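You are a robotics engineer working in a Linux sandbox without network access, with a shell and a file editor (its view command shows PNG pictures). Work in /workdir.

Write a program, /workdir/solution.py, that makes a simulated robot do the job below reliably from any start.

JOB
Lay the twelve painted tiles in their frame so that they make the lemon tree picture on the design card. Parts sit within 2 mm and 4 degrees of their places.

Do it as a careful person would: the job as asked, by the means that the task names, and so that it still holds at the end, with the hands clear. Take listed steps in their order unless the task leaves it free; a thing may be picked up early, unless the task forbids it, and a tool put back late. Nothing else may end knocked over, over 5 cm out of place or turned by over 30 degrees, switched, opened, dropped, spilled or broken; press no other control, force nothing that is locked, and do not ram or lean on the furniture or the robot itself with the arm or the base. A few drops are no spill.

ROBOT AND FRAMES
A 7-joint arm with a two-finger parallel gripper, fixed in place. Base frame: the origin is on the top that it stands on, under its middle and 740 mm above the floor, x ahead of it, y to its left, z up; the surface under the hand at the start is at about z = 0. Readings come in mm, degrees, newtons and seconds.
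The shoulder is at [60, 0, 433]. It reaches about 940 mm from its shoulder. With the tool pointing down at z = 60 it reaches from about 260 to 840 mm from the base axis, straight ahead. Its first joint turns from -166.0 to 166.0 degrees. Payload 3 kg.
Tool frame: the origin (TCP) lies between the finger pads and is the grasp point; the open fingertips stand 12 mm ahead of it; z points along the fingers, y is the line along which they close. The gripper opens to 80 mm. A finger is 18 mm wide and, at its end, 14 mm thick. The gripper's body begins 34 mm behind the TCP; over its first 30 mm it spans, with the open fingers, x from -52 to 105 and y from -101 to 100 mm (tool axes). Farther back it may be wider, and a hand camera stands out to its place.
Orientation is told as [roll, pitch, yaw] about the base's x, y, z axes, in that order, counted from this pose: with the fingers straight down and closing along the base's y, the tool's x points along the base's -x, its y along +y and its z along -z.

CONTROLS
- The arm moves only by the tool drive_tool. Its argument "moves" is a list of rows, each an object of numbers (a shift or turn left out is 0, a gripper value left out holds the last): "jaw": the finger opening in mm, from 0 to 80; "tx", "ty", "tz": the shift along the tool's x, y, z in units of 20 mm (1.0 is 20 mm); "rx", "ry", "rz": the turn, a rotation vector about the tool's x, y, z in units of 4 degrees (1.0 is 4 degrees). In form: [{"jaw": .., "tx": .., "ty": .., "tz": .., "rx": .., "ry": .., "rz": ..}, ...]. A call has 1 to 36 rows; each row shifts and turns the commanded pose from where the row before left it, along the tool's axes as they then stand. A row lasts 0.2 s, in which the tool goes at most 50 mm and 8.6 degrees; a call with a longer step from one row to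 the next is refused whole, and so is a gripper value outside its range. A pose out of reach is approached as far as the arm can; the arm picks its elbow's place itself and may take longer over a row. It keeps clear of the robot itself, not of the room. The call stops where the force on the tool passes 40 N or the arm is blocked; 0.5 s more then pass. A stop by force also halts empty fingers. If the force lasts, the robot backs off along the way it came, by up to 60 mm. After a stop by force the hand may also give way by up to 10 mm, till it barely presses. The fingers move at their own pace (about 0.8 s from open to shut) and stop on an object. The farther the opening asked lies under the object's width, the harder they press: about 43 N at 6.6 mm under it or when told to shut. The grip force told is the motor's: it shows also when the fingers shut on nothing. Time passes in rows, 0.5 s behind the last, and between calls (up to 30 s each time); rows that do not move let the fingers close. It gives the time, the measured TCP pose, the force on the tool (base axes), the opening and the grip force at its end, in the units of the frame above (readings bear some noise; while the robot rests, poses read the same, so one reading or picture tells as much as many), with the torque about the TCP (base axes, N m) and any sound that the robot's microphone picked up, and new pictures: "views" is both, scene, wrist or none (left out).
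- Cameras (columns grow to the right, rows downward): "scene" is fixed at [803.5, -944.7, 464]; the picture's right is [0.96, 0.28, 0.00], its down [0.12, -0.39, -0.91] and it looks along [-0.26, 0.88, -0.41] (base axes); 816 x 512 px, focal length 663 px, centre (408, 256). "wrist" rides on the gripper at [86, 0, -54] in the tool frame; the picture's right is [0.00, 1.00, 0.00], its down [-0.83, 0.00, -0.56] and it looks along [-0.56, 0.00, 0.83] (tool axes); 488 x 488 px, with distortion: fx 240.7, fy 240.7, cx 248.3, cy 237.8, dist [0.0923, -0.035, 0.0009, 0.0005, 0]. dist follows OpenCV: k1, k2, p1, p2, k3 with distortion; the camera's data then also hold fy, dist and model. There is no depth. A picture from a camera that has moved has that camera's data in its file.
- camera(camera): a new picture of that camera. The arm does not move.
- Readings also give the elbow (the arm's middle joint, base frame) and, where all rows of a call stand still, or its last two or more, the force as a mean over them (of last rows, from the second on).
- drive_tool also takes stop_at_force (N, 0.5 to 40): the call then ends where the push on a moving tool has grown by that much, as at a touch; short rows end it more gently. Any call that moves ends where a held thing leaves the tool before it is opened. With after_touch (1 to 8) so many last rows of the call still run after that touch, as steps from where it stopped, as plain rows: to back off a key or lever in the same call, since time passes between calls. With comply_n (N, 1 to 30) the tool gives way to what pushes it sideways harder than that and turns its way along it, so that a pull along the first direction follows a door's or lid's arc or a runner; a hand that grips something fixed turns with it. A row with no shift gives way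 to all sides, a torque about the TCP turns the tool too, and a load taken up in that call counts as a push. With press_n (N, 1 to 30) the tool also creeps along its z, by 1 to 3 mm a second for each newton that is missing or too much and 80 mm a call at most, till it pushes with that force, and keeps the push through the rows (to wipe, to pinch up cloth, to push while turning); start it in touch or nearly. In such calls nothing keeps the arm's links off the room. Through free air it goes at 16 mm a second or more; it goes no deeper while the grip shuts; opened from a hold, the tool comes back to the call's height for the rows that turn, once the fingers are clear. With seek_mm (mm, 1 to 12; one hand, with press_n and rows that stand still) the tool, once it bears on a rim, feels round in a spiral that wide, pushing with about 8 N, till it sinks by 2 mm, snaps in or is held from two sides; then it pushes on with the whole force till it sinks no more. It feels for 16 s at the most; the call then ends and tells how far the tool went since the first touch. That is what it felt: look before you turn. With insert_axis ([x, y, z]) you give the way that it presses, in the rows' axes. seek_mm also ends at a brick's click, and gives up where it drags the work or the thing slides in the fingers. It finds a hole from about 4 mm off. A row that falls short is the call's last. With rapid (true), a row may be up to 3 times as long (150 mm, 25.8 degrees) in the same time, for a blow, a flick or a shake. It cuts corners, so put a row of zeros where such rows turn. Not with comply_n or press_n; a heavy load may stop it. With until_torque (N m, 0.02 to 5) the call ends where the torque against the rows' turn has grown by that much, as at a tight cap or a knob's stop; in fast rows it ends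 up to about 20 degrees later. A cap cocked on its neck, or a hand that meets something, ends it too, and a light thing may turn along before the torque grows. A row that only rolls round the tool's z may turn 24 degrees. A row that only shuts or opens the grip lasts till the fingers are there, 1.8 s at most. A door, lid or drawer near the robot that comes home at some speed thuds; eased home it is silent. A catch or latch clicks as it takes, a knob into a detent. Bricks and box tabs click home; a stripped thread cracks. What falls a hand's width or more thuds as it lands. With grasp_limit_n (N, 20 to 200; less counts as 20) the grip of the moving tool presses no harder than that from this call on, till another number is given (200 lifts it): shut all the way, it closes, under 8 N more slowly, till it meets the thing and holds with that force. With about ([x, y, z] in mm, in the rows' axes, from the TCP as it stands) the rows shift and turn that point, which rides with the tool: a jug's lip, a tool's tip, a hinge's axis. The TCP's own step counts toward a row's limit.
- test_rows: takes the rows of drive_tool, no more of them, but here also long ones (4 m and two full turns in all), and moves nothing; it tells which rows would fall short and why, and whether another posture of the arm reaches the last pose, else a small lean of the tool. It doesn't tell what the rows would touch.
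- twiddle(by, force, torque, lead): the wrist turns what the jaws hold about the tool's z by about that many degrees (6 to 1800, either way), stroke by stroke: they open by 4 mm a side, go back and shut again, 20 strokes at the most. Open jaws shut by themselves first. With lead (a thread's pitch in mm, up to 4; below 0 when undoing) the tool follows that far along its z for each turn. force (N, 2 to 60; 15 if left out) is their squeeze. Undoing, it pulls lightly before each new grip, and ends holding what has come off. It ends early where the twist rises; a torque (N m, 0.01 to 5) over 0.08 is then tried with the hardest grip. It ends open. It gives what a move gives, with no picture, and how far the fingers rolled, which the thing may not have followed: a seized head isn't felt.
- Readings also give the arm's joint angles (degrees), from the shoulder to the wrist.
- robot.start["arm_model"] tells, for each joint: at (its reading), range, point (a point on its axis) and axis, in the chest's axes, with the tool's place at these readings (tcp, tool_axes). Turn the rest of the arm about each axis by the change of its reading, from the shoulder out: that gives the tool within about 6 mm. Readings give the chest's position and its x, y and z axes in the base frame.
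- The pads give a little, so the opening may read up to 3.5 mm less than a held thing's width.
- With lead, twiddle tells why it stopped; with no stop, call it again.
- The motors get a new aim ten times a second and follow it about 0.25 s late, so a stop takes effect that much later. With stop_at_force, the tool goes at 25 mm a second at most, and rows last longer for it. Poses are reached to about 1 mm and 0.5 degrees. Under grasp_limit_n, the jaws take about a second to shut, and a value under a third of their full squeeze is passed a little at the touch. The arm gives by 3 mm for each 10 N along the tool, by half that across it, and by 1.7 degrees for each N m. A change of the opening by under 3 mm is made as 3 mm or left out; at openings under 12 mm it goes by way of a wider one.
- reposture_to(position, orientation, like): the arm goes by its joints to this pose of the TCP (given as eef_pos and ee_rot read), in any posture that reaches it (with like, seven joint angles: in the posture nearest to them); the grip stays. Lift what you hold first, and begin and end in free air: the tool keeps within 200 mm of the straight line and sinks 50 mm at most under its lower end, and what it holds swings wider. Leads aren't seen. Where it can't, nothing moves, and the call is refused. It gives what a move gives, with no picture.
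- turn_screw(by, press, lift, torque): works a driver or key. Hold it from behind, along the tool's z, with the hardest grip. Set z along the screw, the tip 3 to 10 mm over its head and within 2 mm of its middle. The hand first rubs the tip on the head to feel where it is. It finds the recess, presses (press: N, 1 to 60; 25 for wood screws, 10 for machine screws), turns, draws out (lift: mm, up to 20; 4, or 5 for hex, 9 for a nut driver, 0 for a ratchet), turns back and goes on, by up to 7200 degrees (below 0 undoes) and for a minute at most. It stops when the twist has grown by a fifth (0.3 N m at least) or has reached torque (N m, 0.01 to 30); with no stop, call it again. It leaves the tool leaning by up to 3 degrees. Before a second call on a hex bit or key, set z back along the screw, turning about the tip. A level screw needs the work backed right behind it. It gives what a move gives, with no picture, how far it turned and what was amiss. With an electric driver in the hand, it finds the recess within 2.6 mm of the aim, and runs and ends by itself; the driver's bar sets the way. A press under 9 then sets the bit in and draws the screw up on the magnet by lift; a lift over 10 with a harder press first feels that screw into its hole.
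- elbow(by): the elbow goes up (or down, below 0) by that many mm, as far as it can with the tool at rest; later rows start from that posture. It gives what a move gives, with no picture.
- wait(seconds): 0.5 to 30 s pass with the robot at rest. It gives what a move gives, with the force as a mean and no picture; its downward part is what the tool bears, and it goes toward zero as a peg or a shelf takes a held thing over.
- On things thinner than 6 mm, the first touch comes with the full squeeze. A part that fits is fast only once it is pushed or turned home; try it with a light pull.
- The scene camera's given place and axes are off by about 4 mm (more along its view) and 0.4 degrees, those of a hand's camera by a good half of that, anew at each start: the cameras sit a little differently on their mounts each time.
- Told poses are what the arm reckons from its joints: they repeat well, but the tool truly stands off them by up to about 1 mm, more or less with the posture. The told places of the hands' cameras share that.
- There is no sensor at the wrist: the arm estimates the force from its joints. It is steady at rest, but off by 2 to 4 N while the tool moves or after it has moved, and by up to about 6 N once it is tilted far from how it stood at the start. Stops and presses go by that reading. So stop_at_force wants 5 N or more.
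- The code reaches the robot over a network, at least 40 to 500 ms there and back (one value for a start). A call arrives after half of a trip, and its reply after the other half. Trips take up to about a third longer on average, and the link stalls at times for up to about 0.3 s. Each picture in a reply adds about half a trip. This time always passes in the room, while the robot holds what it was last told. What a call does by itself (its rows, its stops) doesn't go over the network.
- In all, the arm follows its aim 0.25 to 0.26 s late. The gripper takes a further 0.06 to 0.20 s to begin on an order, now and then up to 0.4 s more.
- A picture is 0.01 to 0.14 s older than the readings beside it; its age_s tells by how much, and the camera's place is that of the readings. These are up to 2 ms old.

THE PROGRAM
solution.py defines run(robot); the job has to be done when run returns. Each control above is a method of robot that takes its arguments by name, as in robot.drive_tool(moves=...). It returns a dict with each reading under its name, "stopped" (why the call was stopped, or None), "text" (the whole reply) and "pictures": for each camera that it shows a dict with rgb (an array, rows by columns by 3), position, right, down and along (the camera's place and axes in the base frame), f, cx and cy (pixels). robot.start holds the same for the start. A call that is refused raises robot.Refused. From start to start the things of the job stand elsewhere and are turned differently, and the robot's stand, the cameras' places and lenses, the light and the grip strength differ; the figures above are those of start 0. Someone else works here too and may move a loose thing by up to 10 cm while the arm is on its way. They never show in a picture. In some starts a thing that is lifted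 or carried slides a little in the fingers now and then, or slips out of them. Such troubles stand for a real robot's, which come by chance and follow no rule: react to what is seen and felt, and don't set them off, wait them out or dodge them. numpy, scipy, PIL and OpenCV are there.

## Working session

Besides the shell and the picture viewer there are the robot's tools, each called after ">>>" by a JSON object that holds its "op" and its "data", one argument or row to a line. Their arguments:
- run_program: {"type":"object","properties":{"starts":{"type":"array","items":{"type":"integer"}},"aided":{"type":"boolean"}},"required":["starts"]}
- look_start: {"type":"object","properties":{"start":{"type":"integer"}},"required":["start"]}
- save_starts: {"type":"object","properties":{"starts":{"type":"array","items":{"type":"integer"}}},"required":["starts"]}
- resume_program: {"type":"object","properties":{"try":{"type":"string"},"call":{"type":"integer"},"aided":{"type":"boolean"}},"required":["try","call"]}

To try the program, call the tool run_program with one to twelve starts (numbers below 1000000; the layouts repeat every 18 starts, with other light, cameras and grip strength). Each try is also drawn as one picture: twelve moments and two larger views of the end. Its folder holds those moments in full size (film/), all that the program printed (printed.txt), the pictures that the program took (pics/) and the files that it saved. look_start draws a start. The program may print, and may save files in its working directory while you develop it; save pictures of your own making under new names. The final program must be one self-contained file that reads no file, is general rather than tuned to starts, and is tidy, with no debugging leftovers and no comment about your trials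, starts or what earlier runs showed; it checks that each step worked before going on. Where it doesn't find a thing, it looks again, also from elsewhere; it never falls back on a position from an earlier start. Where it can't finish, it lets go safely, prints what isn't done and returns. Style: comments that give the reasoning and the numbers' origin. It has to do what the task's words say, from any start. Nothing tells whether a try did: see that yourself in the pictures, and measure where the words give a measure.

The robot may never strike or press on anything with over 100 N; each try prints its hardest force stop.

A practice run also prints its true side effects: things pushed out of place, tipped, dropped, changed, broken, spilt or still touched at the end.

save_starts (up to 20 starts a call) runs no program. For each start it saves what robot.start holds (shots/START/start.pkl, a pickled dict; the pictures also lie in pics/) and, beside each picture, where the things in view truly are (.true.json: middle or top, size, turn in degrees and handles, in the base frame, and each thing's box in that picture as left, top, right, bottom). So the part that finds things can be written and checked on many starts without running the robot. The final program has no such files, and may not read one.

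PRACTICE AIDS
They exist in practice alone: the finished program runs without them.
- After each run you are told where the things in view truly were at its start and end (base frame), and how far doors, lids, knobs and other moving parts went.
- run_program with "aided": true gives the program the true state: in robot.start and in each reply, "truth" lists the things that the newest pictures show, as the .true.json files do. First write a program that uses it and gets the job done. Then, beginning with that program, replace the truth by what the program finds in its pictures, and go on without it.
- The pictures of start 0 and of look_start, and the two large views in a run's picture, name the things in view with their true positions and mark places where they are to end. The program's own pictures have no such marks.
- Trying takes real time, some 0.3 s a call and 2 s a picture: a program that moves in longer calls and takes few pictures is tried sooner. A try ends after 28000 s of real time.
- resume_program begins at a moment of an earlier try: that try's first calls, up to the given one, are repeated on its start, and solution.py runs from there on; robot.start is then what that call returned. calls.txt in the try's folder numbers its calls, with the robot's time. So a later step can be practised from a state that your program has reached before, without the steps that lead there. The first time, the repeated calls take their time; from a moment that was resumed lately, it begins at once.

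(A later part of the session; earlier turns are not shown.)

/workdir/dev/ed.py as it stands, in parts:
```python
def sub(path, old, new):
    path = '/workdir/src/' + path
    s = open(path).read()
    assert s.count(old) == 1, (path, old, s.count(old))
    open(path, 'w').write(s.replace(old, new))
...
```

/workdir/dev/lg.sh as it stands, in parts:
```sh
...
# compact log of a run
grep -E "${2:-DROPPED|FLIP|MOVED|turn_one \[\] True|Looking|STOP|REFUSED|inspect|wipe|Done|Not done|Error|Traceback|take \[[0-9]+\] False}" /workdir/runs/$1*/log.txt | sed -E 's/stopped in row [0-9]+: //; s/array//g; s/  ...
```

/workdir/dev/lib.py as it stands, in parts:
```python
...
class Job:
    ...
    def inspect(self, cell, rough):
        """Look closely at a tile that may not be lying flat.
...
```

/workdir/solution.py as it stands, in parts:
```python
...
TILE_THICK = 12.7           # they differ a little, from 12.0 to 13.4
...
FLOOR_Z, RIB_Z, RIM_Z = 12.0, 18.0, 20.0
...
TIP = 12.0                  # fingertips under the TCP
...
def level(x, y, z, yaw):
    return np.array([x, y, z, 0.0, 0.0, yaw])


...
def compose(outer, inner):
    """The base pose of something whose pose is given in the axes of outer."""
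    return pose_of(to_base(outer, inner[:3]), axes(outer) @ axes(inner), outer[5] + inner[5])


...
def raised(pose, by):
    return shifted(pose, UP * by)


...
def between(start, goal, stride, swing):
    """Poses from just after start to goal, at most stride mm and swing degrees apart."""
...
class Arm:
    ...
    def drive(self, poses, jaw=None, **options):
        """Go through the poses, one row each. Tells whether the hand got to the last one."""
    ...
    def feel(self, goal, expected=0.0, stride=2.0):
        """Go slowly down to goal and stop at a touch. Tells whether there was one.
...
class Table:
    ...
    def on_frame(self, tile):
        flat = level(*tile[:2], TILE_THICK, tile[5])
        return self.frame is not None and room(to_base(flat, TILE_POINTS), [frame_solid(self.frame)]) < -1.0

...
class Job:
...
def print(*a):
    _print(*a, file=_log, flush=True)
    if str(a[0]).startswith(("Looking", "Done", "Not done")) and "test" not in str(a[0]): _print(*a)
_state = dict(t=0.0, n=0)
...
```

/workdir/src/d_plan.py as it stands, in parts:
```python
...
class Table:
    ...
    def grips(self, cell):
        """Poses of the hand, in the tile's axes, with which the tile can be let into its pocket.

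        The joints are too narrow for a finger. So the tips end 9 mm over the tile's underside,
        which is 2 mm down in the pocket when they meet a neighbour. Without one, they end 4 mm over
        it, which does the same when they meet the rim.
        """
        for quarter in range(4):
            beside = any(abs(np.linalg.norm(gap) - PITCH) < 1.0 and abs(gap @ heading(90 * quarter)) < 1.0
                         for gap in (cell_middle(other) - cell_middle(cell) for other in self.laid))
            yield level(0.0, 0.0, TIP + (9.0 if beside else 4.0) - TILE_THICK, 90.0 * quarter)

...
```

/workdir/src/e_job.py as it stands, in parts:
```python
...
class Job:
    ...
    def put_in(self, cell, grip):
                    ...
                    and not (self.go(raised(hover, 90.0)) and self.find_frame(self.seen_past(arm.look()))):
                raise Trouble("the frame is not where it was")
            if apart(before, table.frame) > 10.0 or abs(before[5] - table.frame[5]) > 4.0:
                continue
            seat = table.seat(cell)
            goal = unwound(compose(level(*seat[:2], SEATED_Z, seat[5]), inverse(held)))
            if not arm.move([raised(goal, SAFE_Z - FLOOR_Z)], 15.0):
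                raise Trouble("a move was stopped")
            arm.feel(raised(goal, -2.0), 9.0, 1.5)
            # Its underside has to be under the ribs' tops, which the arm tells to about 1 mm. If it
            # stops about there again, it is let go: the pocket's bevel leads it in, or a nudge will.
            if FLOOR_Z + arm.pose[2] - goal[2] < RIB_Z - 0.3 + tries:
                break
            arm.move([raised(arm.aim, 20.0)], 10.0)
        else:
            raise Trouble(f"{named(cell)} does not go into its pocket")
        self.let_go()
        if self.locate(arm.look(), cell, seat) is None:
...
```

```bash
cd /workdir && grep -h -A1 "STOP" runs/*/log.txt | grep -v '^--' | paste - - | sed -e 's/stopped in row/row/' -e 's/the force on the tool passed its limit at//' -e 's/array//g' | cut -c1-260 | tail -80; echo; grep -c STOP runs/*/log.txt | grep -v ':0'
```

```text
    STOP row 12:  73 N (the read [408.7 153.2 374.2   1.1   1.8 -22.7] [1.4, -2.7, -0.8]	Looking again: a move was stopped.
    STOP row 12:  40 N (the read [409.  152.3 376.2   0.1  -0.1 -23.5] [-1.3, -0.4, 1.1]	Looking again: a move was stopped.
    STOP row 12:  55 N (the read [409.9 152.7 375.1   0.8   1.1 -22.6] [1.7, -1.9, 2.4]	Looking again: a move was stopped.
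    STOP row 12:  52 N (the read [409.  152.5 375.9   0.7   1.4 -22.1] [2.0, -2.8, 3.1]	Looking again: a move was stopped.
    STOP row 12:  53 N (the read [409.1 152.5 374.4   0.7   1.2 -22.3] [3.0, -3.8, 1.5]	Looking again: a move was stopped.
    STOP row 12:  53 N (the read [409.3 152.7 376.1   1.    0.8 -22.4] [2.8, -3.6, 1.5]	Looking again: a move was stopped.
    STOP row 12:  49 N (the read [408.9 152.3 374.8   0.4   0.8 -22.9] [1.4, -1.6, 1.7]	Looking again: a move was stopped.
    STOP row 12:  40 N (the read [408.8 152.2 375.9  -0.1  -0.1 -23.9] [1.5, -2.6, 0.0]	Looking again: a move was stopped.
    STOP row 12:  49 N (the read [408.6 152.4 375.1   0.6   0.9 -22.4] [1.8, -3.4, 0.3]	Looking again: a move was stopped.
    STOP row 12:  48 N (the read [409.4 152.2 375.8   0.4   0.9 -22.1] [2.2, -3.9, 1.1]	Looking again: a move was stopped.
    STOP row 12:  45 N (the read [409.6 152.3 375.3   0.3   0.7 -22.7] [1.3, -2.2, 0.5]	Looking again: a move was stopped.
    STOP row 12:  60 N (the read [409.8 153.2 375.    1.1   1.6 -22.6] [2.1, -1.7, 0.4]	Looking again: a move was stopped.
    STOP row 12:  56 N (the read [409.7 152.4 374.8   0.5   1.1 -22.5] [2.7, -3.3, 1.9]	Looking again: a move was stopped.
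    STOP row 12:  49 N (the read [410.5 152.5 375.2   0.8   0.7 -22.3] [1.7, -2.3, 0.9]	Looking again: a move was stopped.
    STOP row 12:  59 N (the read [408.8 152.6 374.5   0.9   1.5 -22.2] [1.7, -2.3, 0.9]	Looking again: a move was stopped.
    STOP row 12:  40 N (the read [408.8 152.2 375.7  -0.2   0.  -23.8] [0.9, -1.1, -0.4]	Looking again: a move was stopped.
    STOP row 24:  40 N (the read [ 212.6 -201.1   27.    -0.1   14.9  -52.7] [2.0, -0.8, -0.1]	  [415s] feel [] True ('slide', 'off', ([-1.2,  0.8,  6.4,  0.2, -0.1,  0.1]), 'held', None)
    STOP row 3:  40 N (the readi [761.6 328.3  27.2   0.2 -14.6  24.8] [1.9, -0.5, 0.1]	  [456s] wipe [] None (([-24.1,   6.5,   0. ]), ([761.7, 328.2,  76.5,   0.2, -14.7,  24.8]), [1.4, -0.1, -0.1])
    STOP row 11:  40 N (the read [423.9 194.   30.3   0.   -0.1 -20.9] [2.2, -0.4, -1.1]	  [199s] feel [] True ('put_in', 'off', ([ 0.4, -0. ,  5.1,  0. , -0.1, -0. ]), 'held', ([ 0.8, -0.3, -2.5,  0. ,  0. , 89.7]))
    STOP row 8:  56 N (the readi [339.9  51.6  25.2   0.    0.3  10.9] [-1.5, -0.7, 0.2]	  [413s] wipe [] None (([50.,  0.,  0.]), ([340.3,  51.8,  75.8,   0.1,   0.2,  11. ]), [-1.1, -0.7, -1.1])
    STOP row 12:  40 N (the read [ 508.7 -189.8   36.8    0.2    0.1  -46. ] [-0.7, -1.2, -1.0]	  [430s] feel [] True ('put_in', 'off', ([0.7, 0.7, 6.4, 0.2, 0.1, 0.1]), 'held', ([ 1.1, -0. , -7.7,  0. ,  0. ,  0.2]))
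    STOP row 16: the held thing left the tool; the commanded pose is now  [ 401.1 -101.8   65.5   -0.1   -0.2  -44.5] [0.6, -1.4, -2.1]	Looking again: a move was stopped.
    STOP row 9: the held thing left the tool; the commanded pose is now t [485.7  39.1  65.8   0.2   0.   39.5] [-0.4, -1.1, -1.7]	Looking again: a move was stopped.
    STOP row 18: the held thing left the tool; the commanded pose is now  [467.  -92.6  66.4   0.    0.2  85.7] [-1.1, 0.0, -0.8]	Looking again: a move was stopped.
    STOP row 11: the held thing left the tool; the commanded pose is now  [442.7 177.7  61.2  -0.1   0.   77. ] [0.4, -0.1, -2.9]	Looking again: a move was stopped.
    STOP row 14: the held thing left the tool; the commanded pose is now  [535.4 251.8  65.6   0.3  -0.5  25.8] [-0.4, 0.1, 0.2]	Looking again: a move was stopped.
    STOP row 6: the held thing left the tool; the commanded pose is now t [ 328.5 -241.7   65.4    0.3   -0.1   99.2] [-1.2, -1.6, -1.7]	Looking again: tile 1 did not come up.
    STOP row 16: the held thing left the tool; the commanded pose is now  [462.2 -25.1  65.1  -0.1   0.3  29.3] [-1.3, -3.2, -0.5]	Looking again: a move was stopped.
    STOP row 13: the held thing left the tool; the commanded pose is now  [557.  127.9  65.8   0.1   0.1 105.9] [-1.7, -0.6, -1.4]	Looking again: a move was stopped.
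    STOP row 5: the held thing left the tool; the commanded pose is now t [756.7 294.9  59.7   0.3   0.  -27.6] [-1.5, -0.3, -2.6]	Looking again: tile 8 did not come up.
    STOP row 5: the held thing left the tool; the commanded pose is now t [721.9 262.3  66.2  -0.4   0.2 126.6] [-1.1, -0.7, -0.8]	Looking again: a move was stopped.
    STOP row 6: the held thing left the tool; the commanded pose is now t [ 350.6 -111.3   61.8    0.1    0.   -47.3] [0.8, -1.7, -2.4]	Looking again: tile 6 did not come up.
    STOP row 24:  40 N (the read [683.4 461.6  26.3   0.  -15.1  36.3] [-0.7, -1.3, 0.1]	  [588s] feel [] True ('slide', 'off', ([-0.5, -1.4,  5.7, -0. , -0.1, -0.3]), 'held', None)
    STOP row 13:  40 N (the read [ 545.  -118.4   30.4    0.     0.   -48.1] [0.4, -0.4, 0.0]	  [100s] feel [] True ('put_in', 'off', ([-0.1,  0.4,  4.9,  0. ,  0. ,  0. ]), 'held', ([ 0.7,  0.3, -2.8,  0. ,  0. , -0.1]))
    STOP row 5:  40 N (the readi [ 491.8 -145.9   37.4    0.     0.   -18.9] [-0.4, -0.2, 1.3]	  [364s] wipe [] None (([-3.5,  3.9,  0. ]), ([ 491.9, -145.5,   87.6,    0. ,    0. ,  -18.9]), [-0.1, -0.7, -0.6])
    STOP row 7:  40 N (the readi [ 611.8 -245.7   35.6    0.3    0.1  -24.2] [-0.6, -0.6, -1.6]	  [514s] wipe [] None (([50.,  0., -0.]), ([ 611.8, -245.6,   85.4,    0.3,    0. ,  -24.2]), [0.4, 0.0, -1.3])
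    STOP row 13:  40 N (the read [ 318.5 -273.3   30.6   -0.1    0.  -121.4] [-0.4, 0.6, 0.1]	  [327s] feel [] True ('put_in', 'off', ([-0.2, -0.5,  4.4, -0.1,  0. ,  0.2]), 'held', ([  0.5,   0.8,  -3.5,   0. ,   0. , 360. ]))
    STOP row 6:  40 N (the readi [305.4 245.3  41.4  -0.2  -0.3  43.9] [0.1, -0.3, 0.6]	  [172s] wipe [] None (([-10.5,  -2.4,   0. ]), ([305.4, 245.4,  91.3,  -0.2,  -0.3,  43.9]), [-1.0, -1.8, 1.8])
    STOP row 11:  45 N (the read [400.2 347.8  32.2   0.1   0.1 -12.4] [-1.1, -2.5, 0.7]	  [217s] feel [] True ('put_in', 'off', ([-0.2,  0.1,  6.8,  0.1,  0.1, -0. ]), 'held', ([ 0.5, -0.3, -2.7,  0. ,  0. , -0.1]))
    STOP row 6:  40 N (the readi [ 238.  -470.1   37.7    0.1    0.1  -69.1] [0.3, -1.7, 0.0]	  [116s] wipe [] None (([ 0.3, -8.5,  0. ]), ([ 238. , -470.9,   87.8,    0. ,    0.1,  -69.2]), [0.3, -0.4, 0.2])
    STOP row 14: the held thing left the tool; the commanded pose is now  [ 246.7 -331.6   62.5    0.    -0.3  -11.6] [0.2, 0.1, 1.3]	Looking again: a move was stopped.
    STOP row 6: the held thing left the tool; the commanded pose is now t [ 286.2 -335.    48.7   -0.2    0.     4.2] [0.0, -0.1, 1.5]	Looking again: a move was stopped.
    STOP row 25:  40 N (the read [274.    6.   26.5   0.1  14.8   1.9] [2.4, -1.4, 2.4]	  [481s] feel [] True ('slide', 'off', ([-1. , -0.1,  5.9,  0. , -0.2,  0.2]), 'held', None)
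    STOP row 5:  60 N (the readi [274.5   6.1  26.9   0.   14.8   1.9] [2.4, -1.2, 0.3]	  [484s] wipe [] None (([115.,   0.,   0.]), ([273.5,   6.1,  76.4,   0.1,  14.8,   1.9]), [1.7, -1.1, -0.2])
    STOP row 1:  40 N (the readi [273.6   5.9  26.4   0.1  14.8   1.9] [2.2, -1.5, 0.4]	  [497s] wipe [] None (([115.,   0.,   0.]), ([273.5,   5.9,  76.6,   0.1,  14.8,   1.8]), [2.5, -0.8, 1.1])
    STOP row 8: the held thing left the tool; the commanded pose is now t [ 280.5 -497.1   60.9   -0.2   -0.1  -59. ] [-0.2, 0.4, -0.7]	Looking again: a move was stopped.
    STOP row 11:  40 N (the read [ 277.1 -353.8   32.3    0.2    0.1  -90. ] [-0.2, -0.3, -0.6]	  [152s] feel [] True ('put_in', 'off', ([-0.8, -0.3,  6.7,  0.2,  0.1,  0.1]), 'held', ([ -0.1,  -0.1,  -2.9,   0. ,   0. , 359.8]))
    STOP row 6: the held thing left the tool; the commanded pose is now t [ 220.1 -525.2   50.6    0.    -0.1   90. ] [0.2, 0.4, 0.0]	Looking again: a move was stopped.
    STOP row 6: the held thing left the tool; the commanded pose is now t [604.5 167.6  60.6  -0.1  -0.2  49. ] [-0.1, 0.3, -1.7]	Looking again: tile 11 did not come up.
    STOP row 14: the held thing left the tool; the commanded pose is now  [389.5 -55.   66.3   0.   -0.1  31. ] [-0.6, 0.2, -0.3]	Looking again: a move was stopped.
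    STOP row 6: the held thing left the tool; the commanded pose is now t [734.9  91.1  59.5   0.    0.   51.3] [-0.2, 0.5, -1.4]	Looking again: tile 6 did not come up.
    STOP row 11: the held thing left the tool; the commanded pose is now  [413.7 269.8  64.9   0.2   0.1  16. ] [-0.4, 0.4, -0.3]	Looking again: a move was stopped.
    STOP row 10:  40 N (the read [478.2 173.1  37.7   0.4   0.1  69. ] [-0.4, 0.5, -1.3]	  [362s] feel [] True ('put_in', 'off', ([-0.2,  0.8,  7.5,  0.4,  0.1, -0.2]), 'held', ([ 0.5, -0.2, -7.5,  0. ,  0. , -0.4]))
    STOP row 9:  50 N (the readi [346.5 373.2  38.9  -0.2  -0.2  50.4] [0.0, -0.7, 0.7]	  [469s] wipe [] None (([ 0., 50., -0.]), ([347.1, 372.4,  89. ,  -0.1,  -0.2,  50.4]), [0.6, 1.9, -3.3])
    STOP row 22: the held thing left the tool; the commanded pose is now  [446.1 117.8  66.    0.   -0.2 124.6] [0.5, -1.8, -0.4]	Looking again: a move was stopped.
    STOP row 25: the held thing left the tool; the commanded pose is now  [538.8  95.4  64.6  -0.2   0.4  91.3] [-0.6, 0.4, -1.9]	Looking again: a move was stopped.
    STOP row 11: the held thing left the tool; the commanded pose is now  [613.  217.   66.    0.3  -0.1  38.8] [1.3, -1.2, -0.9]	Looking again: a move was stopped.
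    STOP row 15:  40 N (the read [ 272.6 -177.8   22.3   14.4  -21.1  102.1] [-0.1, -0.6, -2.8]	  [1067s] wipe [] None (([-199.5,  -14.7,    0. ]), ([ 272.2, -177.4,   72.6,   14.4,  -21. ,  102.1]), [0.6, -2.1, -2.1])
    STOP row 11:  40 N (the read [522.4 390.5  35.1   0.4   0.1  43.1] [-2.0, -0.3, 2.9]	  [541s] wipe [] None (([ 78.1, -17.1,   0. ]), ([522.5, 390.7,  85.3,   0.4,   0.1,  43.1]), [-0.9, -0.3, -0.4])
    STOP row 10:  40 N (the read [ 162.1 -527.2   32.5    0.1    0.2  -90.3] [0.6, 1.3, 0.4]	  [114s] feel [] True ('put_in', 'off', ([-0. ,  0.2,  6.9,  0.1,  0.2, -0.3]), 'held', ([ 0.1, -0. , -2.9,  0. ,  0. , -0.3]))
    STOP row 6: the held thing left the tool; the commanded pose is now t [ 331.  -255.7   61.3    0.1   -0.2  -30.3] [1.8, 1.5, -1.1]	Looking again: a move was stopped.
    STOP row 8:  40 N (the readi [ 355.3 -479.8   39.7    0.2   -0.1   31.9] [1.3, 0.8, 0.6]	  [366s] wipe [] None (([  -0.6, -140. ,    0. ]), ([ 355. , -479.6,   90. ,    0.1,   -0.1,   31.9]), [1.2, -0.2, -1.4])
    STOP row 10: the held thing left the tool; the commanded pose is now  [ 213.8 -388.4   64.7   -0.2    0.1   69.3] [1.4, 2.3, -0.4]	Looking again: a move was stopped.
    STOP row 26: the held thing left the tool; the commanded pose is now  [ 111.  -411.5   64.2   -0.6    0.4 -180.5] [2.3, 1.4, 0.1]	Looking again: a move was stopped.
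    STOP row 5: the held thing left the tool; the commanded pose is now t [ 316.4 -617.2   66.5   -0.1    0.   -35.2] [1.3, 0.9, -0.5]	Looking again: tile 2 did not come up.
    STOP row 10:  40 N (the read [ 639.  -175.4   32.2    0.     0.   -44.9] [1.9, -0.7, 0.8]	  [115s] feel [] True ('put_in', 'off', ([-0.2,  0.2,  6.3,  0. ,  0. , -0.2]), 'held', ([ 0.8, -0.2, -3.2,  0. ,  0. , -0.3]))
    STOP row 7: the held thing left the tool; the commanded pose is now t [ 433.8 -134.3   38.7   -0.2    0.   -45.2] [2.4, -1.1, 0.1]	  [270s] feel [] True ('put_in', 'off', ([ 0.4, -0.4,  7.8, -0.2,  0. , -0.3]), 'held', ([ 1.7, -0.2, -8.2,  0. ,  0. , -0.1]
    STOP row 25:  52 N (the read [274.2   6.6  26.7   0.1  15.3   1.7] [1.3, -0.5, 0.4]	  [436s] feel [] True ('slide', 'off', ([-0.6, -0. ,  6.1,  0. ,  0.3, -0.1]), 'held', None)
    STOP row 11: the held thing left the tool; the commanded pose is now  [ 590.5 -127.7   65.3   -0.3    0.2  -44.8] [1.4, -0.8, 0.1]	Looking again: a move was stopped.
    STOP row 13:  93 N (the read [ 255.9 -254.    32.3    0.1   -0.1    4.4] [0.5, 0.5, 0.0]	  [284s] feel [] True ('put_in', 'off', ([ 0.2, -0.7,  5.8,  0.1, -0.1,  0.2]), 'held', ([  0.8,   0.1,  -3.8,   0. ,   0. , 360. ]))
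    STOP row 12:  40 N (the read [ 318.3 -306.3   30.    -0.2    0.     4.3] [-0.3, 0.0, 0.1]	  [399s] feel [] True ('put_in', 'off', ([ 0.4,  0.8,  4.4, -0.2,  0. , -0.1]), 'held', ([ 0.2,  0.1, -2.9,  0. ,  0. ,  0. ]))
    STOP row 11:  40 N (the read [288.  371.4  32.4   0.1  -0.1  77.8] [-1.4, -2.0, 2.6]	  [182s] feel [] True ('put_in', 'off', ([ 0.5, -0.1,  6.2,  0.1, -0.1,  0.2]), 'held', ([  0.5,  -0.3,  -3.5,   0. ,   0. , 270.1]))
    STOP row 6: the held thing left the tool; the commanded pose is now t [397.4 -12.5  60.7   0.1   0.1 120.5] [1.4, 0.2, -0.6]	Looking again: tile 12 did not come up.
    STOP row 14: the held thing left the tool; the commanded pose is now  [434.8  36.   73.7  -0.1   0.  144.5] [1.9, -1.1, 0.2]	Looking again: a move was stopped.
    STOP row 12: the held thing left the tool; the commanded pose is now  [ 455.  -244.1   66.3   -0.1    0.2   47.6] [2.2, -1.3, 0.8]	Looking again: a move was stopped.
    STOP row 5: the held thing left the tool; the commanded pose is now t [ 665.9 -404.2   65.5    0.     0.1  146.7] [2.0, -1.5, 0.1]	Looking again: tile 9 did not come up.
    STOP row 1:  40 N (the readi [ 435.1 -134.5   36.7    0.1    0.   -45. ] [3.0, -1.2, -0.5]	    STOP stopped in row 3: the held thing left the tool; the commanded pose is now t [ 434.9 -134.5   53.7    0.2    0.1  -45. ] [2.5, -0.8, -1.1]
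    [572s] look 48 at [ 435.1 -134.5   53.5    0.2    0.1  -45. ] q [-14  35   2 146  37  -1  -4]	    STOP row 25:  40 N (the read [275.4   6.5  26.7   0.1  14.9   1.7] [2.0, -2.2, 0.5]
  [976s] feel [] True ('slide', 'off', ([ 0.2,  0.2,  6.1,  0. , -0.1,  0. ]), 'held', None)	    STOP row 7: the held thing left the tool; the commanded pose is now t [510.7 -40.8  61.8   0.1  -0.1 -27.4] [1.4, -1.1, 0.2]
Looking again: a move was stopped.	

runs/019_start18/log.txt:8
runs/020_start18/log.txt:4
runs/021_start18/log.txt:3
runs/021_start20/log.txt:1
runs/027_start20/log.txt:2
runs/027_start22/log.txt:1
runs/027_start23/log.txt:1
runs/027_start24/log.txt:2
runs/028_start23/log.txt:4
runs/028_start24/log.txt:3
runs/028_start26/log.txt:3
runs/028_start27/log.txt:2
runs/029_start29/log.txt:40
runs/029_start30/log.txt:2
runs/029_start31/log.txt:1
runs/031_start32/log.txt:1
runs/031_start33/log.txt:1
runs/031_start34/log.txt:2
runs/031_start35/log.txt:1
runs/031_start38/log.txt:2
runs/031_start40/log.txt:7
runs/034_start41/log.txt:3
runs/034_start43/log.txt:1
runs/034_start44/log.txt:2
runs/034_start45/log.txt:3
runs/034_start46/log.txt:3
runs/034_start47/log.txt:3
runs/034_start48/log.txt:2
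runs/034_start49/log.txt:4
runs/039_start58/log.txt:1
runs/040_start58/log.txt:2
runs/042_start37/log.txt:1
runs/042_start44/log.txt:1
runs/042_start47/log.txt:6
runs/043_start46/log.txt:4
runs/044_start37/log.txt:2
runs/044_start44/log.txt:1
runs/044_start46/log.txt:8
```

```bash
cd /workdir && grep -n "93 N\|limit at" runs/044_start37/calls.txt runs/044_start37/printed.txt | cut -c1-400; head -5 runs/044_start37/calls.txt | cut -c1-300; grep -n " 28[0-9]\.\| 27[89]\." runs/044_start37/calls.txt | cut -c1-400; cat runs/044_start37/printed.txt
```

```text
1 0.7 s test_rows
2 4.0 s drive_tool
3 5.0 s drive_tool
4 6.0 s test_rows
5 7.1 s drive_tool
119:119 278.3 s drive_tool
120:120 280.8 s drive_tool
121:121 283.9 s drive_tool
122:122 285.1 s drive_tool
123:123 287.1 s drive_tool
124:124 288.0 s drive_tool
125:125 288.6 s camera
126:126 289.5 s test_rows
Done: all twelve tiles lie in the frame as on the card.
```

```bash
cd /workdir && cat build.sh && cat > dev/touch_tail.py <<'EOF'

_let_go = Job.let_go
_stats = collections.defaultdict(list)
def _let_go2(self):
    arm = self.arm
    if self.held and self.table.on_frame(compose(arm.pose, self.held[1])):
        base = arm.pose.copy()
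        for k in range(6):
            for stride in (0.5, 1.5, 5.0):
                arm.drive([raised(base, 5.0 + 0.3 * k)])
                arm.drive(between(arm.aim, raised(base, -4.0), stride, 2.0), stop_at_force=6.0)
                r = _state["reply"]; s = r["stopped"] or "none"
                print("   TOUCH", stride, round(base[2], 1), round(arm.pose[2], 1), r["ft_force"], s[:400] if k == 0 or "limit" in s else s[:60])
    _let_go(self)
Job.let_go = _let_go2
EOF
./build.sh dbg && cat dev/touch_tail.py >> solution.py
```

```text
#!/bin/sh
cd /workdir
cat src/a_head.py src/b_vision.py src/c_arm.py src/d_plan.py src/e_job.py > dev/lib.py
if [ "$1" = dbg ]; then cat dev/lib.py src/z_debug.py | sed "s/^DROP = 0.0/DROP = ${2:-0.0}/; s/^SEED = 0/SEED = ${3:-0}/; s/^FLIP = 0.0/FLIP = ${4:-0.0}/; s/^MOVE = 0.0/MOVE = ${5:-0.0}/" > solution.py; else cp dev/lib.py solution.py; fi
python3 -m pyflakes dev/lib.py 2>/dev/null; python3 -c "import ast;ast.parse(open('/workdir/solution.py').read())"
```

>>> {"op": "run_program", "data": {
  "starts": [37,44]
}}

```text
start 37: the program ran to its end; ended at 1263 s after 691 calls; force stops 10, the hardest at 85 N; side effects: none; picture: runs/045_start37/film.png
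truly, at the start (base frame, mm): tile frame middle [348.0, -305.0, 10.0], turned 4.0 degrees; painted tile middle [546.0, -278.0, 6.0], turned -12.0 degrees; painted tile middle [325.0, -605.0, 6.0], turned -112.0 degrees; painted tile middle [722.0, -369.0, 6.0], turned -177.0 degrees; painted tile middle [6.0, -312.0, 6.0], turned 162.0 degrees; painted tile middle [643.0, -475.0, 6.0], turned -19.0 degrees; painted tile middle [594.0, -159.0, 6.0], turned 99.0 degrees; painted tile middle [375.0, -522.0, 6.0], turned -82.0 degrees; painted tile middle [84.0, -176.0, 6.0], turned 29.0 degrees; painted tile middle [706.0, -144.0, 7.0], turned 48.0 degrees; painted tile middle [141.0, -298.0, 7.0], turned 32.0 degrees; painted tile middle [513.0, -518.0, 7.0], turned -86.0 degrees; painted tile middle [-2.0, -401.0, 7.0], turned -77.0 degrees; design card middle [342.0, -48.0, 133.0], turned 4.0 degrees
truly, at the end (base frame, mm): tile frame middle [347.0, -305.0, 10.0], turned 5.0 degrees; painted tile middle [256.0, -254.0, 18.0], turned 5.0 degrees; painted tile middle [314.0, -249.0, 18.0], turned 5.0 degrees; painted tile middle [371.0, -245.0, 18.0], turned 5.0 degrees; painted tile middle [430.0, -240.0, 18.0], turned 4.0 degrees; painted tile middle [260.0, -311.0, 18.0], turned 5.0 degrees; painted tile middle [318.0, -307.0, 18.0], turned 5.0 degrees; painted tile middle [376.0, -303.0, 18.0], turned 5.0 degrees; painted tile middle [434.0, -298.0, 18.0], turned 4.0 degrees; painted tile middle [265.0, -369.0, 19.0], turned 5.0 degrees; painted tile middle [323.0, -365.0, 19.0], turned 5.0 degrees; painted tile middle [381.0, -360.0, 19.0], turned 5.0 degrees; painted tile middle [438.0, -356.0, 19.0], turned 5.0 degrees; design card middle [342.0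, -48.0, 133.0], turned 4.0 degrees
Done: all twelve tiles lie in the frame as on the card.

start 44: the program ran to its end; ended at 1235 s after 716 calls; force stops 16, the hardest at 141 N; side effects: none; picture: runs/045_start44/film.png
truly, at the start (base frame, mm): tile frame middle [360.0, 297.0, 10.0], turned -12.0 degrees; painted tile middle [420.0, 70.0, 6.0], turned -98.0 degrees; painted tile middle [188.0, 106.0, 6.0], turned 87.0 degrees; painted tile middle [561.0, 136.0, 6.0], turned 93.0 degrees; painted tile middle [147.0, 262.0, 6.0], turned -175.0 degrees; painted tile middle [704.0, 393.0, 6.0], turned -134.0 degrees; painted tile middle [682.0, 291.0, 6.0], turned 107.0 degrees; painted tile middle [-28.0, 380.0, 6.0], turned -27.0 degrees; painted tile middle [674.0, 204.0, 7.0], turned -115.0 degrees; painted tile middle [147.0, 377.0, 7.0], turned -68.0 degrees; painted tile middle [586.0, 368.0, 7.0], turned -86.0 degrees; painted tile middle [51.0, 264.0, 7.0], turned 19.0 degrees; design card middle [331.0, 557.0, 133.0], turned 3.0 degrees
truly, at the end (base frame, mm): tile frame middle [361.0, 296.0, 10.0], turned -12.0 degrees; painted tile middle [288.0, 371.0, 18.0], turned -12.0 degrees; painted tile middle [345.0, 359.0, 18.0], turned -12.0 degrees; painted tile middle [401.0, 347.0, 18.0], turned -12.0 degrees; painted tile middle [458.0, 334.0, 18.0], turned -13.0 degrees; painted tile middle [276.0, 315.0, 18.0], turned -13.0 degrees; painted tile middle [332.0, 302.0, 18.0], turned -12.0 degrees; painted tile middle [389.0, 290.0, 18.0], turned -12.0 degrees; painted tile middle [446.0, 278.0, 18.0], turned -12.0 degrees; painted tile middle [263.0, 258.0, 19.0], turned -12.0 degrees; painted tile middle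 [320.0, 246.0, 19.0], turned -13.0 degrees; painted tile middle [377.0, 233.0, 19.0], turned -12.0 degrees; painted tile middle [433.0, 221.0, 19.0], turned -13.0 degrees; design card middle [331.0, 557.0, 133.0], turned 3.0 degrees
Done: all twelve tiles lie in the frame as on the card.
```

```bash
cd /workdir && grep -h TOUCH runs/045_start*/log.txt | head -4 | cut -c1-500; echo; grep -h TOUCH runs/045_start*/log.txt | grep limit | sed 's/stopped in row//; s/the force on the tool passed its limit at//' | cut -c1-75; grep -h TOUCH runs/045_start*/log.txt | grep limit | head -1; grep -h TOUCH runs/045_start*/log.txt | awk '{print $2}' | sort | uniq -c; grep -h -A1 STOP runs/045_start*/log.txt | grep -v TOUCH | grep feel
```

```text
   TOUCH 0.5 29.9 30.8 [-1.9, -1.0, 1.1] stopped in row 11: the force on the tool changed by as much as was asked; the commanded pose now lies on the row's line, as far along as the tool got
   TOUCH 1.5 29.9 30.4 [1.1, 1.5, -1.6] stopped in row 6: the force on the tool changed by as much as was asked; the commanded pose now lies on the row's line, as far along as the tool got
   TOUCH 5.0 29.9 29.9 [-0.6, 0.0, -0.1] stopped in row 2: the force on the tool changed by as much as was asked; the commanded pose now lies on the row's line, as far along as the tool got
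   TOUCH 0.5 29.9 30.2 [0.5, 0.5, 1.5] stopped in row 16: the force on the tool changed by as much 

   TOUCH 5.0 29.9 30.0 [0.6, -0.2, -1.1]  2:  40 N (the readings are from a
   TOUCH 0.5 32.2 32.5 [-0.4, 1.0, -0.5]  13:  40 N (the readings are from 
   TOUCH 5.0 32.2 32.3 [-0.3, 1.5, -1.3]  2:  42 N (the readings are from a
   TOUCH 5.0 32.2 32.1 [-1.1, 0.6, -1.7]  3:  53 N (the readings are from a
   TOUCH 5.0 31.9 32.0 [-0.7, -0.2, -0.4]  2:  85 N (the readings are from 
   TOUCH 5.0 31.9 31.7 [0.0, 0.2, -0.6]  2:  68 N (the readings are from af
   TOUCH 5.0 31.9 32.2 [-0.7, -2.7, -1.4]  2:  73 N (the readings are from 
   TOUCH 5.0 36.3 36.4 [-0.2, 0.0, -0.8]  2:  40 N (the readings are from a
   TOUCH 5.0 36.6 36.3 [-0.6, -0.4, -0.6]  2:  40 N (the readings are from 
   TOUCH 0.5 36.6 36.3 [-2.8, 1.1, 3.7]  17:  40 N (the readings are from a
   TOUCH 5.0 32.5 32.2 [-0.9, -1.8, 0.3]  3:  40 N (the readings are from a
   TOUCH 5.0 32.5 32.6 [-1.4, 0.5, -2.8]  2:  66 N (the readings are from a
   TOUCH 5.0 32.5 32.5 [-2.6, -0.8, -1.7]  2:  62 N (the readings are from 
   TOUCH 5.0 30.3 30.6 [-2.4, -4.0, 5.9]  2:  40 N (the readings are from a
   TOUCH 5.0 30.3 30.5 [-0.9, -0.1, -0.9]  2:  40 N (the readings are from 
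   TOUCH 5.0 32.4 32.4 [-1.9, -0.3, 0.1]  2:  68 N (the readings are from a
   TOUCH 5.0 32.4 32.3 [-0.6, -1.8, 1.5]  2:  45 N (the readings are from a
   TOUCH 5.0 32.4 32.3 [-2.5, -1.6, 0.9]  3:  56 N (the readings are from a
   TOUCH 5.0 31.8 32.1 [-2.7, -0.6, -0.6]  2:  89 N (the readings are from 
   TOUCH 5.0 31.8 31.9 [-2.3, -1.8, -1.4]  2:  96 N (the readings are from 
   TOUCH 5.0 31.8 32.1 [-2.0, -1.5, -1.4]  2:  141 N (the readings are from
   TOUCH 5.0 31.8 31.9 [-1.5, -1.3, -0.7]  2:  58 N (the readings are from 
   TOUCH 5.0 32.4 32.5 [-0.9, -0.8, -0.8]  2:  46 N (the readings are from 
   TOUCH 5.0 32.4 32.5 [-1.7, -2.5, -1.2]  2:  44 N (the readings are from 
   TOUCH 5.0 32.1 32.3 [-0.3, -2.7, -0.7]  2:  53 N (the readings are from 
   TOUCH 5.0 32.1 32.1 [-1.0, 0.4, -1.2]  2:  76 N (the readings are from a
   TOUCH 5.0 29.9 30.0 [0.6, -0.2, -1.1] stopped in row 2: the force on the tool passed its limit at 40 N (the readings are from after the stop); the commanded pose is now the measured one
    144 0.5
    144 1.5
    144 5.0
```

```bash
cd /workdir && cat > dev/touch_tail.py <<'EOF'

_let_go = Job.let_go
def _let_go2(self):
    arm = self.arm
    if self.held and self.table.on_frame(compose(arm.pose, self.held[1])) and 31.0 < arm.pose[2] < 33.5:
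        base = arm.pose.copy()
        for k in range(24):
            for stride in (0.4, 0.8, 1.5):
                arm.drive([raised(base, 3.5 + 0.07 * k)])
                arm.drive(between(arm.aim, raised(base, -4.0), stride, 2.0), stop_at_force=6.0)
                r = _state["reply"]; s = r["stopped"] or "none"
                print("   TOUCH", stride, round(base[2], 1), round(arm.pose[2], 1), r["ft_force"], s[:80])
    _let_go(self)
Job.let_go = _let_go2
EOF
./build.sh dbg && cat dev/touch_tail.py >> solution.py
```

```text
(no output)
```

>>> {"op": "run_program", "data": {
  "starts": [37,44,50,53]
}}

```text
start 37: the program ran to its end; ended at 2435 s after 1264 calls; force stops 12, the hardest at 66 N; side effects: none; picture: runs/046_start37/film.png
truly, at the start (base frame, mm): tile frame middle [348.0, -305.0, 10.0], turned 4.0 degrees; painted tile middle [546.0, -278.0, 6.0], turned -12.0 degrees; painted tile middle [325.0, -605.0, 6.0], turned -112.0 degrees; painted tile middle [722.0, -369.0, 6.0], turned -177.0 degrees; painted tile middle [6.0, -312.0, 6.0], turned 162.0 degrees; painted tile middle [643.0, -475.0, 6.0], turned -19.0 degrees; painted tile middle [594.0, -159.0, 6.0], turned 99.0 degrees; painted tile middle [375.0, -522.0, 6.0], turned -82.0 degrees; painted tile middle [84.0, -176.0, 6.0], turned 29.0 degrees; painted tile middle [706.0, -144.0, 7.0], turned 48.0 degrees; painted tile middle [141.0, -298.0, 7.0], turned 32.0 degrees; painted tile middle [513.0, -518.0, 7.0], turned -86.0 degrees; painted tile middle [-2.0, -401.0, 7.0], turned -77.0 degrees; design card middle [342.0, -48.0, 133.0], turned 4.0 degrees
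truly, at the end (base frame, mm): tile frame middle [347.0, -304.0, 10.0], turned 4.0 degrees; painted tile middle [256.0, -253.0, 18.0], turned 5.0 degrees; painted tile middle [314.0, -249.0, 18.0], turned 5.0 degrees; painted tile middle [371.0, -244.0, 18.0], turned 4.0 degrees; painted tile middle [429.0, -240.0, 18.0], turned 4.0 degrees; painted tile middle [260.0, -311.0, 18.0], turned 4.0 degrees; painted tile middle [318.0, -307.0, 18.0], turned 4.0 degrees; painted tile middle [376.0, -303.0, 18.0], turned 5.0 degrees; painted tile middle [433.0, -297.0, 18.0], turned 4.0 degrees; painted tile middle [264.0, -369.0, 19.0], turned 5.0 degrees; painted tile middle [323.0, -365.0, 19.0], turned 5.0 degrees; painted tile middle [380.0, -360.0, 19.0], turned 4.0 degrees; painted tile middle [438.0, -356.0, 19.0], turned 5.0 degrees; design card middle [342.0, -48.0, 133.0], turned 4.0 degrees
Done: all twelve tiles lie in the frame as on the card.

start 44: the program ran to its end; ended at 2283 s after 1278 calls; force stops 11, the hardest at 86 N; side effects: none; picture: runs/046_start44/film.png
truly, at the start (base frame, mm): tile frame middle [360.0, 297.0, 10.0], turned -12.0 degrees; painted tile middle [420.0, 70.0, 6.0], turned -98.0 degrees; painted tile middle [188.0, 106.0, 6.0], turned 87.0 degrees; painted tile middle [561.0, 136.0, 6.0], turned 93.0 degrees; painted tile middle [147.0, 262.0, 6.0], turned -175.0 degrees; painted tile middle [704.0, 393.0, 6.0], turned -134.0 degrees; painted tile middle [682.0, 291.0, 6.0], turned 107.0 degrees; painted tile middle [-28.0, 380.0, 6.0], turned -27.0 degrees; painted tile middle [674.0, 204.0, 7.0], turned -115.0 degrees; painted tile middle [147.0, 377.0, 7.0], turned -68.0 degrees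; painted tile middle [586.0, 368.0, 7.0], turned -86.0 degrees; painted tile middle [51.0, 264.0, 7.0], turned 19.0 degrees; design card middle [331.0, 557.0, 133.0], turned 3.0 degrees
truly, at the end (base frame, mm): tile frame middle [360.0, 296.0, 10.0], turned -12.0 degrees; painted tile middle [288.0, 372.0, 18.0], turned -12.0 degrees; painted tile middle [344.0, 359.0, 18.0], turned -12.0 degrees; painted tile middle [401.0, 347.0, 18.0], turned -12.0 degrees; painted tile middle [458.0, 334.0, 18.0], turned -12.0 degrees; painted tile middle [276.0, 315.0, 18.0], turned -12.0 degrees; painted tile middle [332.0, 302.0, 18.0], turned -12.0 degrees; painted tile middle [389.0, 290.0, 18.0], turned -12.0 degrees; painted tile middle [446.0, 278.0, 18.0], turned -12.0 degrees; painted tile middle [263.0, 258.0, 19.0], turned -13.0 degrees; painted tile middle [320.0, 246.0, 19.0], turned -12.0 degrees; painted tile middle [377.0, 233.0, 19.0], turned -12.0 degrees; painted tile middle [433.0, 221.0, 19.0], turned -12.0 degrees; design card middle [331.0, 557.0, 133.0], turned 3.0 degrees
Done: all twelve tiles lie in the frame as on the card.

start 50: the program ran to its end; ended at 2206 s after 1138 calls; force stops 27, the hardest at 66 N; side effects: none; picture: runs/046_start50/film.png
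truly, at the start (base frame, mm): tile frame middle [499.0, 347.0, 10.0], turned -5.0 degrees; painted tile middle [178.0, 7.0, 6.0], turned -33.0 degrees; painted tile middle [778.0, -3.0, 6.0], turned -13.0 degrees; painted tile middle [485.0, 49.0, 6.0], turned 172.0 degrees; painted tile middle [401.0, 158.0, 6.0], turned 87.0 degrees; painted tile middle [280.0, 178.0, 6.0], turned -129.0 degrees; painted tile middle [92.0, 296.0, 6.0], turned -153.0 degrees; painted tile middle [523.0, 172.0, 6.0], turned -134.0 degrees; painted tile middle [730.0, 219.0, 6.0], turned 16.0 degrees; painted tile middle [313.0, 51.0, 7.0], turned 170.0 degrees; painted tile middle [673.0, 100.0, 7.0], turned 72.0 degrees; painted tile middle [272.0, 343.0, 7.0], turned 70.0 degrees; painted tile middle [839.0, 190.0, 7.0], turned -86.0 degrees
truly, at the end (base frame, mm): tile frame middle [500.0, 346.0, 10.0], turned -5.0 degrees; painted tile middle [581.0, 282.0, 18.0], turned 175.0 degrees; painted tile middle [524.0, 286.0, 18.0], turned 176.0 degrees; painted tile middle [466.0, 291.0, 18.0], turned 175.0 degrees; painted tile middle [408.0, 296.0, 18.0], turned 176.0 degrees; painted tile middle [587.0, 339.0, 18.0], turned 175.0 degrees; painted tile middle [529.0, 344.0, 18.0], turned 175.0 degrees; painted tile middle [470.0, 348.0, 18.0], turned 175.0 degrees; painted tile middle [413.0, 354.0, 18.0], turned 175.0 degrees; painted tile middle [591.0, 398.0, 19.0], turned 175.0 degrees; painted tile middle [533.0, 402.0, 19.0], turned 175.0 degrees; painted tile middle [476.0, 407.0, 19.0], turned 176.0 degrees; painted tile middle [418.0, 411.0, 19.0], turned 176.0 degrees
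Looking again: tile 7 is not where it was.
Done: all twelve tiles lie in the frame as on the card.

start 53: the program ran to its end; ended at 1454 s after 841 calls; force stops 10, the hardest at 40 N; side effects: none; picture: runs/046_start53/film.png
truly, at the start (base frame, mm): tile frame middle [452.0, -113.0, 10.0], turned -131.0 degrees; painted tile middle [671.0, -184.0, 6.0], turned -151.0 degrees; painted tile middle [420.0, 96.0, 6.0], turned -144.0 degrees; painted tile middle [547.0, -321.0, 6.0], turned 33.0 degrees; painted tile middle [297.0, 280.0, 6.0], turned 118.0 degrees; painted tile middle [610.0, -259.0, 6.0], turned 172.0 degrees; painted tile middle [725.0, -297.0, 6.0], turned 75.0 degrees; painted tile middle [210.0, -119.0, 6.0], turned -139.0 degrees; painted tile middle [350.0, 177.0, 6.0], turned -49.0 degrees; painted tile middle [456.0, -392.0, 7.0], turned 0.0 degrees; painted tile middle [333.0, 43.0, 7.0], turned -158.0 degrees; painted tile middle [749.0, -102.0, 7.0], turned 175.0 degrees; painted tile middle [256.0, 92.0, 7.0], turned -18.0 degrees; design card middle [649.0, 153.0, 133.0], turned -35.0 degrees
truly, at the end (base frame, mm): tile frame middle [452.0, -113.0, 10.0], turned -131.0 degrees; painted tile middle [351.0, -141.0, 18.0], turned 49.0 degrees; painted tile middle [389.0, -97.0, 18.0], turned 49.0 degrees; painted tile middle [426.0, -53.0, 18.0], turned 49.0 degrees; painted tile middle [464.0, -9.0, 18.0], turned 50.0 degrees; painted tile middle [395.0, -179.0, 18.0], turned 49.0 degrees; painted tile middle [432.0, -135.0, 18.0], turned 50.0 degrees; painted tile middle [470.0, -91.0, 18.0], turned 49.0 degrees; painted tile middle [509.0, -47.0, 18.0], turned 49.0 degrees; painted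 tile middle [439.0, -217.0, 19.0], turned 49.0 degrees; painted tile middle [476.0, -172.0, 19.0], turned 49.0 degrees; painted tile middle [514.0, -129.0, 19.0], turned 49.0 degrees; painted tile middle [552.0, -85.0, 19.0], turned 50.0 degrees; design card middle [649.0, 153.0, 133.0], turned -35.0 degrees
Looking again: the fingers did not come down on tile 2.
Done: all twelve tiles lie in the frame as on the card.
```

```bash
cd /workdir && python3 - <<'EOF'
import re,glob,collections
import numpy as np
S=collections.defaultdict(list); Z=collections.defaultdict(list)
for f in sorted(glob.glob('runs/046_start*/log.txt')):
    for l in open(f):
        if 'TOUCH' in l:
            p=l.split(); s=float(p[1]); m=re.search(r'limit at (\d+)',l)
            S[s].append(int(m.group(1)) if m else 0); Z[s].append(float(p[3])-float(p[2]))
for s in S:
    print(s,len(S[s]),sorted([x for x in S[s] if x]), 'z', np.percentile(Z[s],[0,5,50,95,100]).round(1))
EOF
grep -B8 -A3 "did not come down" runs/046_start53/log.txt | cut -c1-200; grep -h -A1 STOP runs/046_start*/log.txt | grep -v TOUCH | grep "feel\|wipe" | cut -c1-200
```

```text
0.4 576 [40, 40, 40, 40, 40, 40, 40, 40, 40, 40, 40, 40, 40, 40, 42, 66, 86] z [-2.1 -1.2  0.   0.3  1.8]
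0.8 576 [40, 40, 40, 40, 40, 40, 40, 40, 40] z [-2.9 -1.2  0.   0.3  3.1]
1.5 576 [40, 40, 40, 40, 40, 40, 40, 40, 40, 40, 40, 40, 40, 40, 40, 40, 40, 40, 40, 40, 40, 40, 40, 40, 42, 46, 50, 66] z [-2.1 -1.1  0.   0.3  1.4]
  [1265s] take [3] True (52.9, array([0. , 0. , 8.3, 0. , 0. , 0. ]))
    [1270s] look 33 at [496.1  28.8  65.6  -0.1  -0.3  49.7] q [  6  34   0 143   8   3 -52]
  [1270s] find_frame [] True [ 451.1 -112.5   18.2   -0.5    0.1   49.1]
  [1275s] feel [] True ('put_in', 'off', array([ 0.5,  0.2,  6.9, -0.2,  0. , -0.1]), 'held', array([ 0.3,  0.3, -7.6,  0. ,  0. , -0.1]))
    [1279s] look 34 at [464.5  -9.   81.9   0.3   0.   49. ] q [  0  29   0 150   6   2 -55]
  [1279s] locate [3] [464.5  -8.3  24.2  -0.3   0.   49.9] ('SEAT', array([ 0.5,  0.1, -0.2,  0.1, -0. ,  0.9]))
  [1279s] turn_one [] False 
  [1288s] feel [] False ('slide', 'off', array([-0.3, -0.1, -1.2,  0. ,  0.1,  0.3]), 'held', None)
Looking again: the fingers did not come down on tile 2.
    [1293s] look 35 at [352.7 112.1 298.2   0.1   0.1 -15. ] q [ 39 -31 -22 169 -17  41  48]
  [1293s] find_frame [] False [ 451.1 -112.5   18.2   -0.5    0.1   49.1]
  [1293s] search_tiles [] None []
  [1402s] feel [] True ('put_in', 'off', array([-0.1, -0.5,  6.2, -0.1, -0.1, -0. ]), 'held', array([ 1.3,  0.2, -3. ,  0. ,  0. , 90. ]))
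  [168s] feel [] True ('put_in', 'off', array([-1.1,  0.4,  6.4, -0.1,  0. ,  0. ]), 'held', array([-0.1, -0.1, -3.1,  0. ,  0. , -0.4]))
  [343s] feel [] True ('put_in', 'off', array([ 1. , -0.1,  4.7, -0.1, -0.1,  0.2]), 'held', array([ 1. ,  0.5, -3.1,  0. ,  0. , 90.2]))
```

```bash
cd /workdir && python3 - <<'EOF'
import re,glob
import numpy as np
H=[]
for f in sorted(glob.glob('runs/0[34]*/log.txt')):
    for l in open(f):
        if "'put_in', 'off'" in l and 'True' in l:
            a=re.findall(r'array\(\[([^\]]*)\]\)',l)
            if len(a)<2: continue
            off=np.array(a[0].split(','),float); held=np.array(a[1].split(','),float)
            H.append((24.7-held[2]-2+off[2], held[2], 10+off[2]))
H=np.array(H); deep=H[:,1]>-5
print(len(H), deep.mean())
print('deep hand z', np.histogram(H[deep,0],np.arange(28,37,0.5)))
print('shallow hand z', np.histogram(H[~deep,0],np.arange(33,41,0.5)))
print('shallow underside', np.histogram(H[~deep,2],np.arange(12,21,0.5)))
EOF
cp -r src src_bak8
cd dev && python3 - <<'EOF'
from ed import *
import inspect
print(inspect.getsource(sub))
EOF
```

```text
438 0.54337899543379
deep hand z (array([  0,   0,   0,   6,  26,  15,  13,  29, 119,  22,   6,   0,   1,
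         0,   0,   0,   0]), array([28. , 28.5, 29. , 29.5, 30. , 30.5, 31. , 31.5, 32. , 32.5, 33. ,
       33.5, 34. , 34.5, 35. , 35.5, 36. , 36.5]))
shallow hand z (array([ 1,  1,  0,  2,  0,  2, 10, 61, 69, 44,  3,  2,  2,  1,  1]), array([33. , 33.5, 34. , 34.5, 35. , 35.5, 36. , 36.5, 37. , 37.5, 38. ,
       38.5, 39. , 39.5, 40. , 40.5]))
shallow underside (array([ 1,  1,  0,  1,  0,  4, 14, 40, 66, 43, 25,  3,  0,  0,  0,  0,  0]), array([12. , 12.5, 13. , 13.5, 14. , 14.5, 15. , 15.5, 16. , 16.5, 17. ,
       17.5, 18. , 18.5, 19. , 19.5, 20. , 20.5]))
def sub(path, old, new):
    path = '/workdir/src/' + path
    s = open(path).read()
    assert s.count(old) == 1, (path, old, s.count(old))
    open(path, 'w').write(s.replace(old, new))
```

```bash
cd /workdir/dev && python3 - <<'EOF'
from ed import *
sub('d_plan.py','''        The joints are too narrow for a finger. So the tips end 9 mm over the tile's underside,
        which is 2 mm down in the pocket when they meet a neighbour. Without one, they end 4 mm over
        it, which does the same when they meet the rim.
''','''        The joints are too narrow for a finger. So the tips end 9 mm over the tile's underside,
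        which is 2 mm down in the pocket when they meet a neighbour. Without one, they end 6.5 mm
        over it, which does the same when they are 2 mm over the rim.
''')
sub('d_plan.py','TIP + (9.0 if beside else 4.0) - TILE_THICK','TIP + (9.0 if beside else 6.5) - TILE_THICK')
sub('e_job.py','''            arm.feel(raised(goal, -2.0), 9.0, 1.5)
''','''            # A fingertip that meets the wooden rim knocks hard even at a crawl, so the tips stay over it.
            arm.feel(raised(goal, max(-2.0, RIM_Z + 2.0 + TIP - goal[2])), 5.0, 1.5)
''')
EOF
cd /workdir && cat > dev/touch_tail.py <<'EOF'

_let_go = Job.let_go
def _let_go2(self):
    arm = self.arm
    if self.held and self.table.on_frame(compose(arm.pose, self.held[1])) and 35.8 < arm.pose[2] < 38.5:
        base = arm.pose.copy()
        for k in range(30):
            arm.drive([raised(base, 3.5 + 0.07 * k)])
            arm.drive(between(arm.aim, level(*base[:2], 34.0, base[5]), 1.5, 2.0), stop_at_force=6.0)
            r = _state["reply"]; s = r["stopped"] or "none"
            print("   TOUCH", 1.5, round(base[2], 1), round(arm.pose[2], 1), r["ft_force"], s[:80])
    _let_go(self)
Job.let_go = _let_go2
EOF
./build.sh dbg && cat dev/touch_tail.py >> solution.py
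```

```text
(no output)
```

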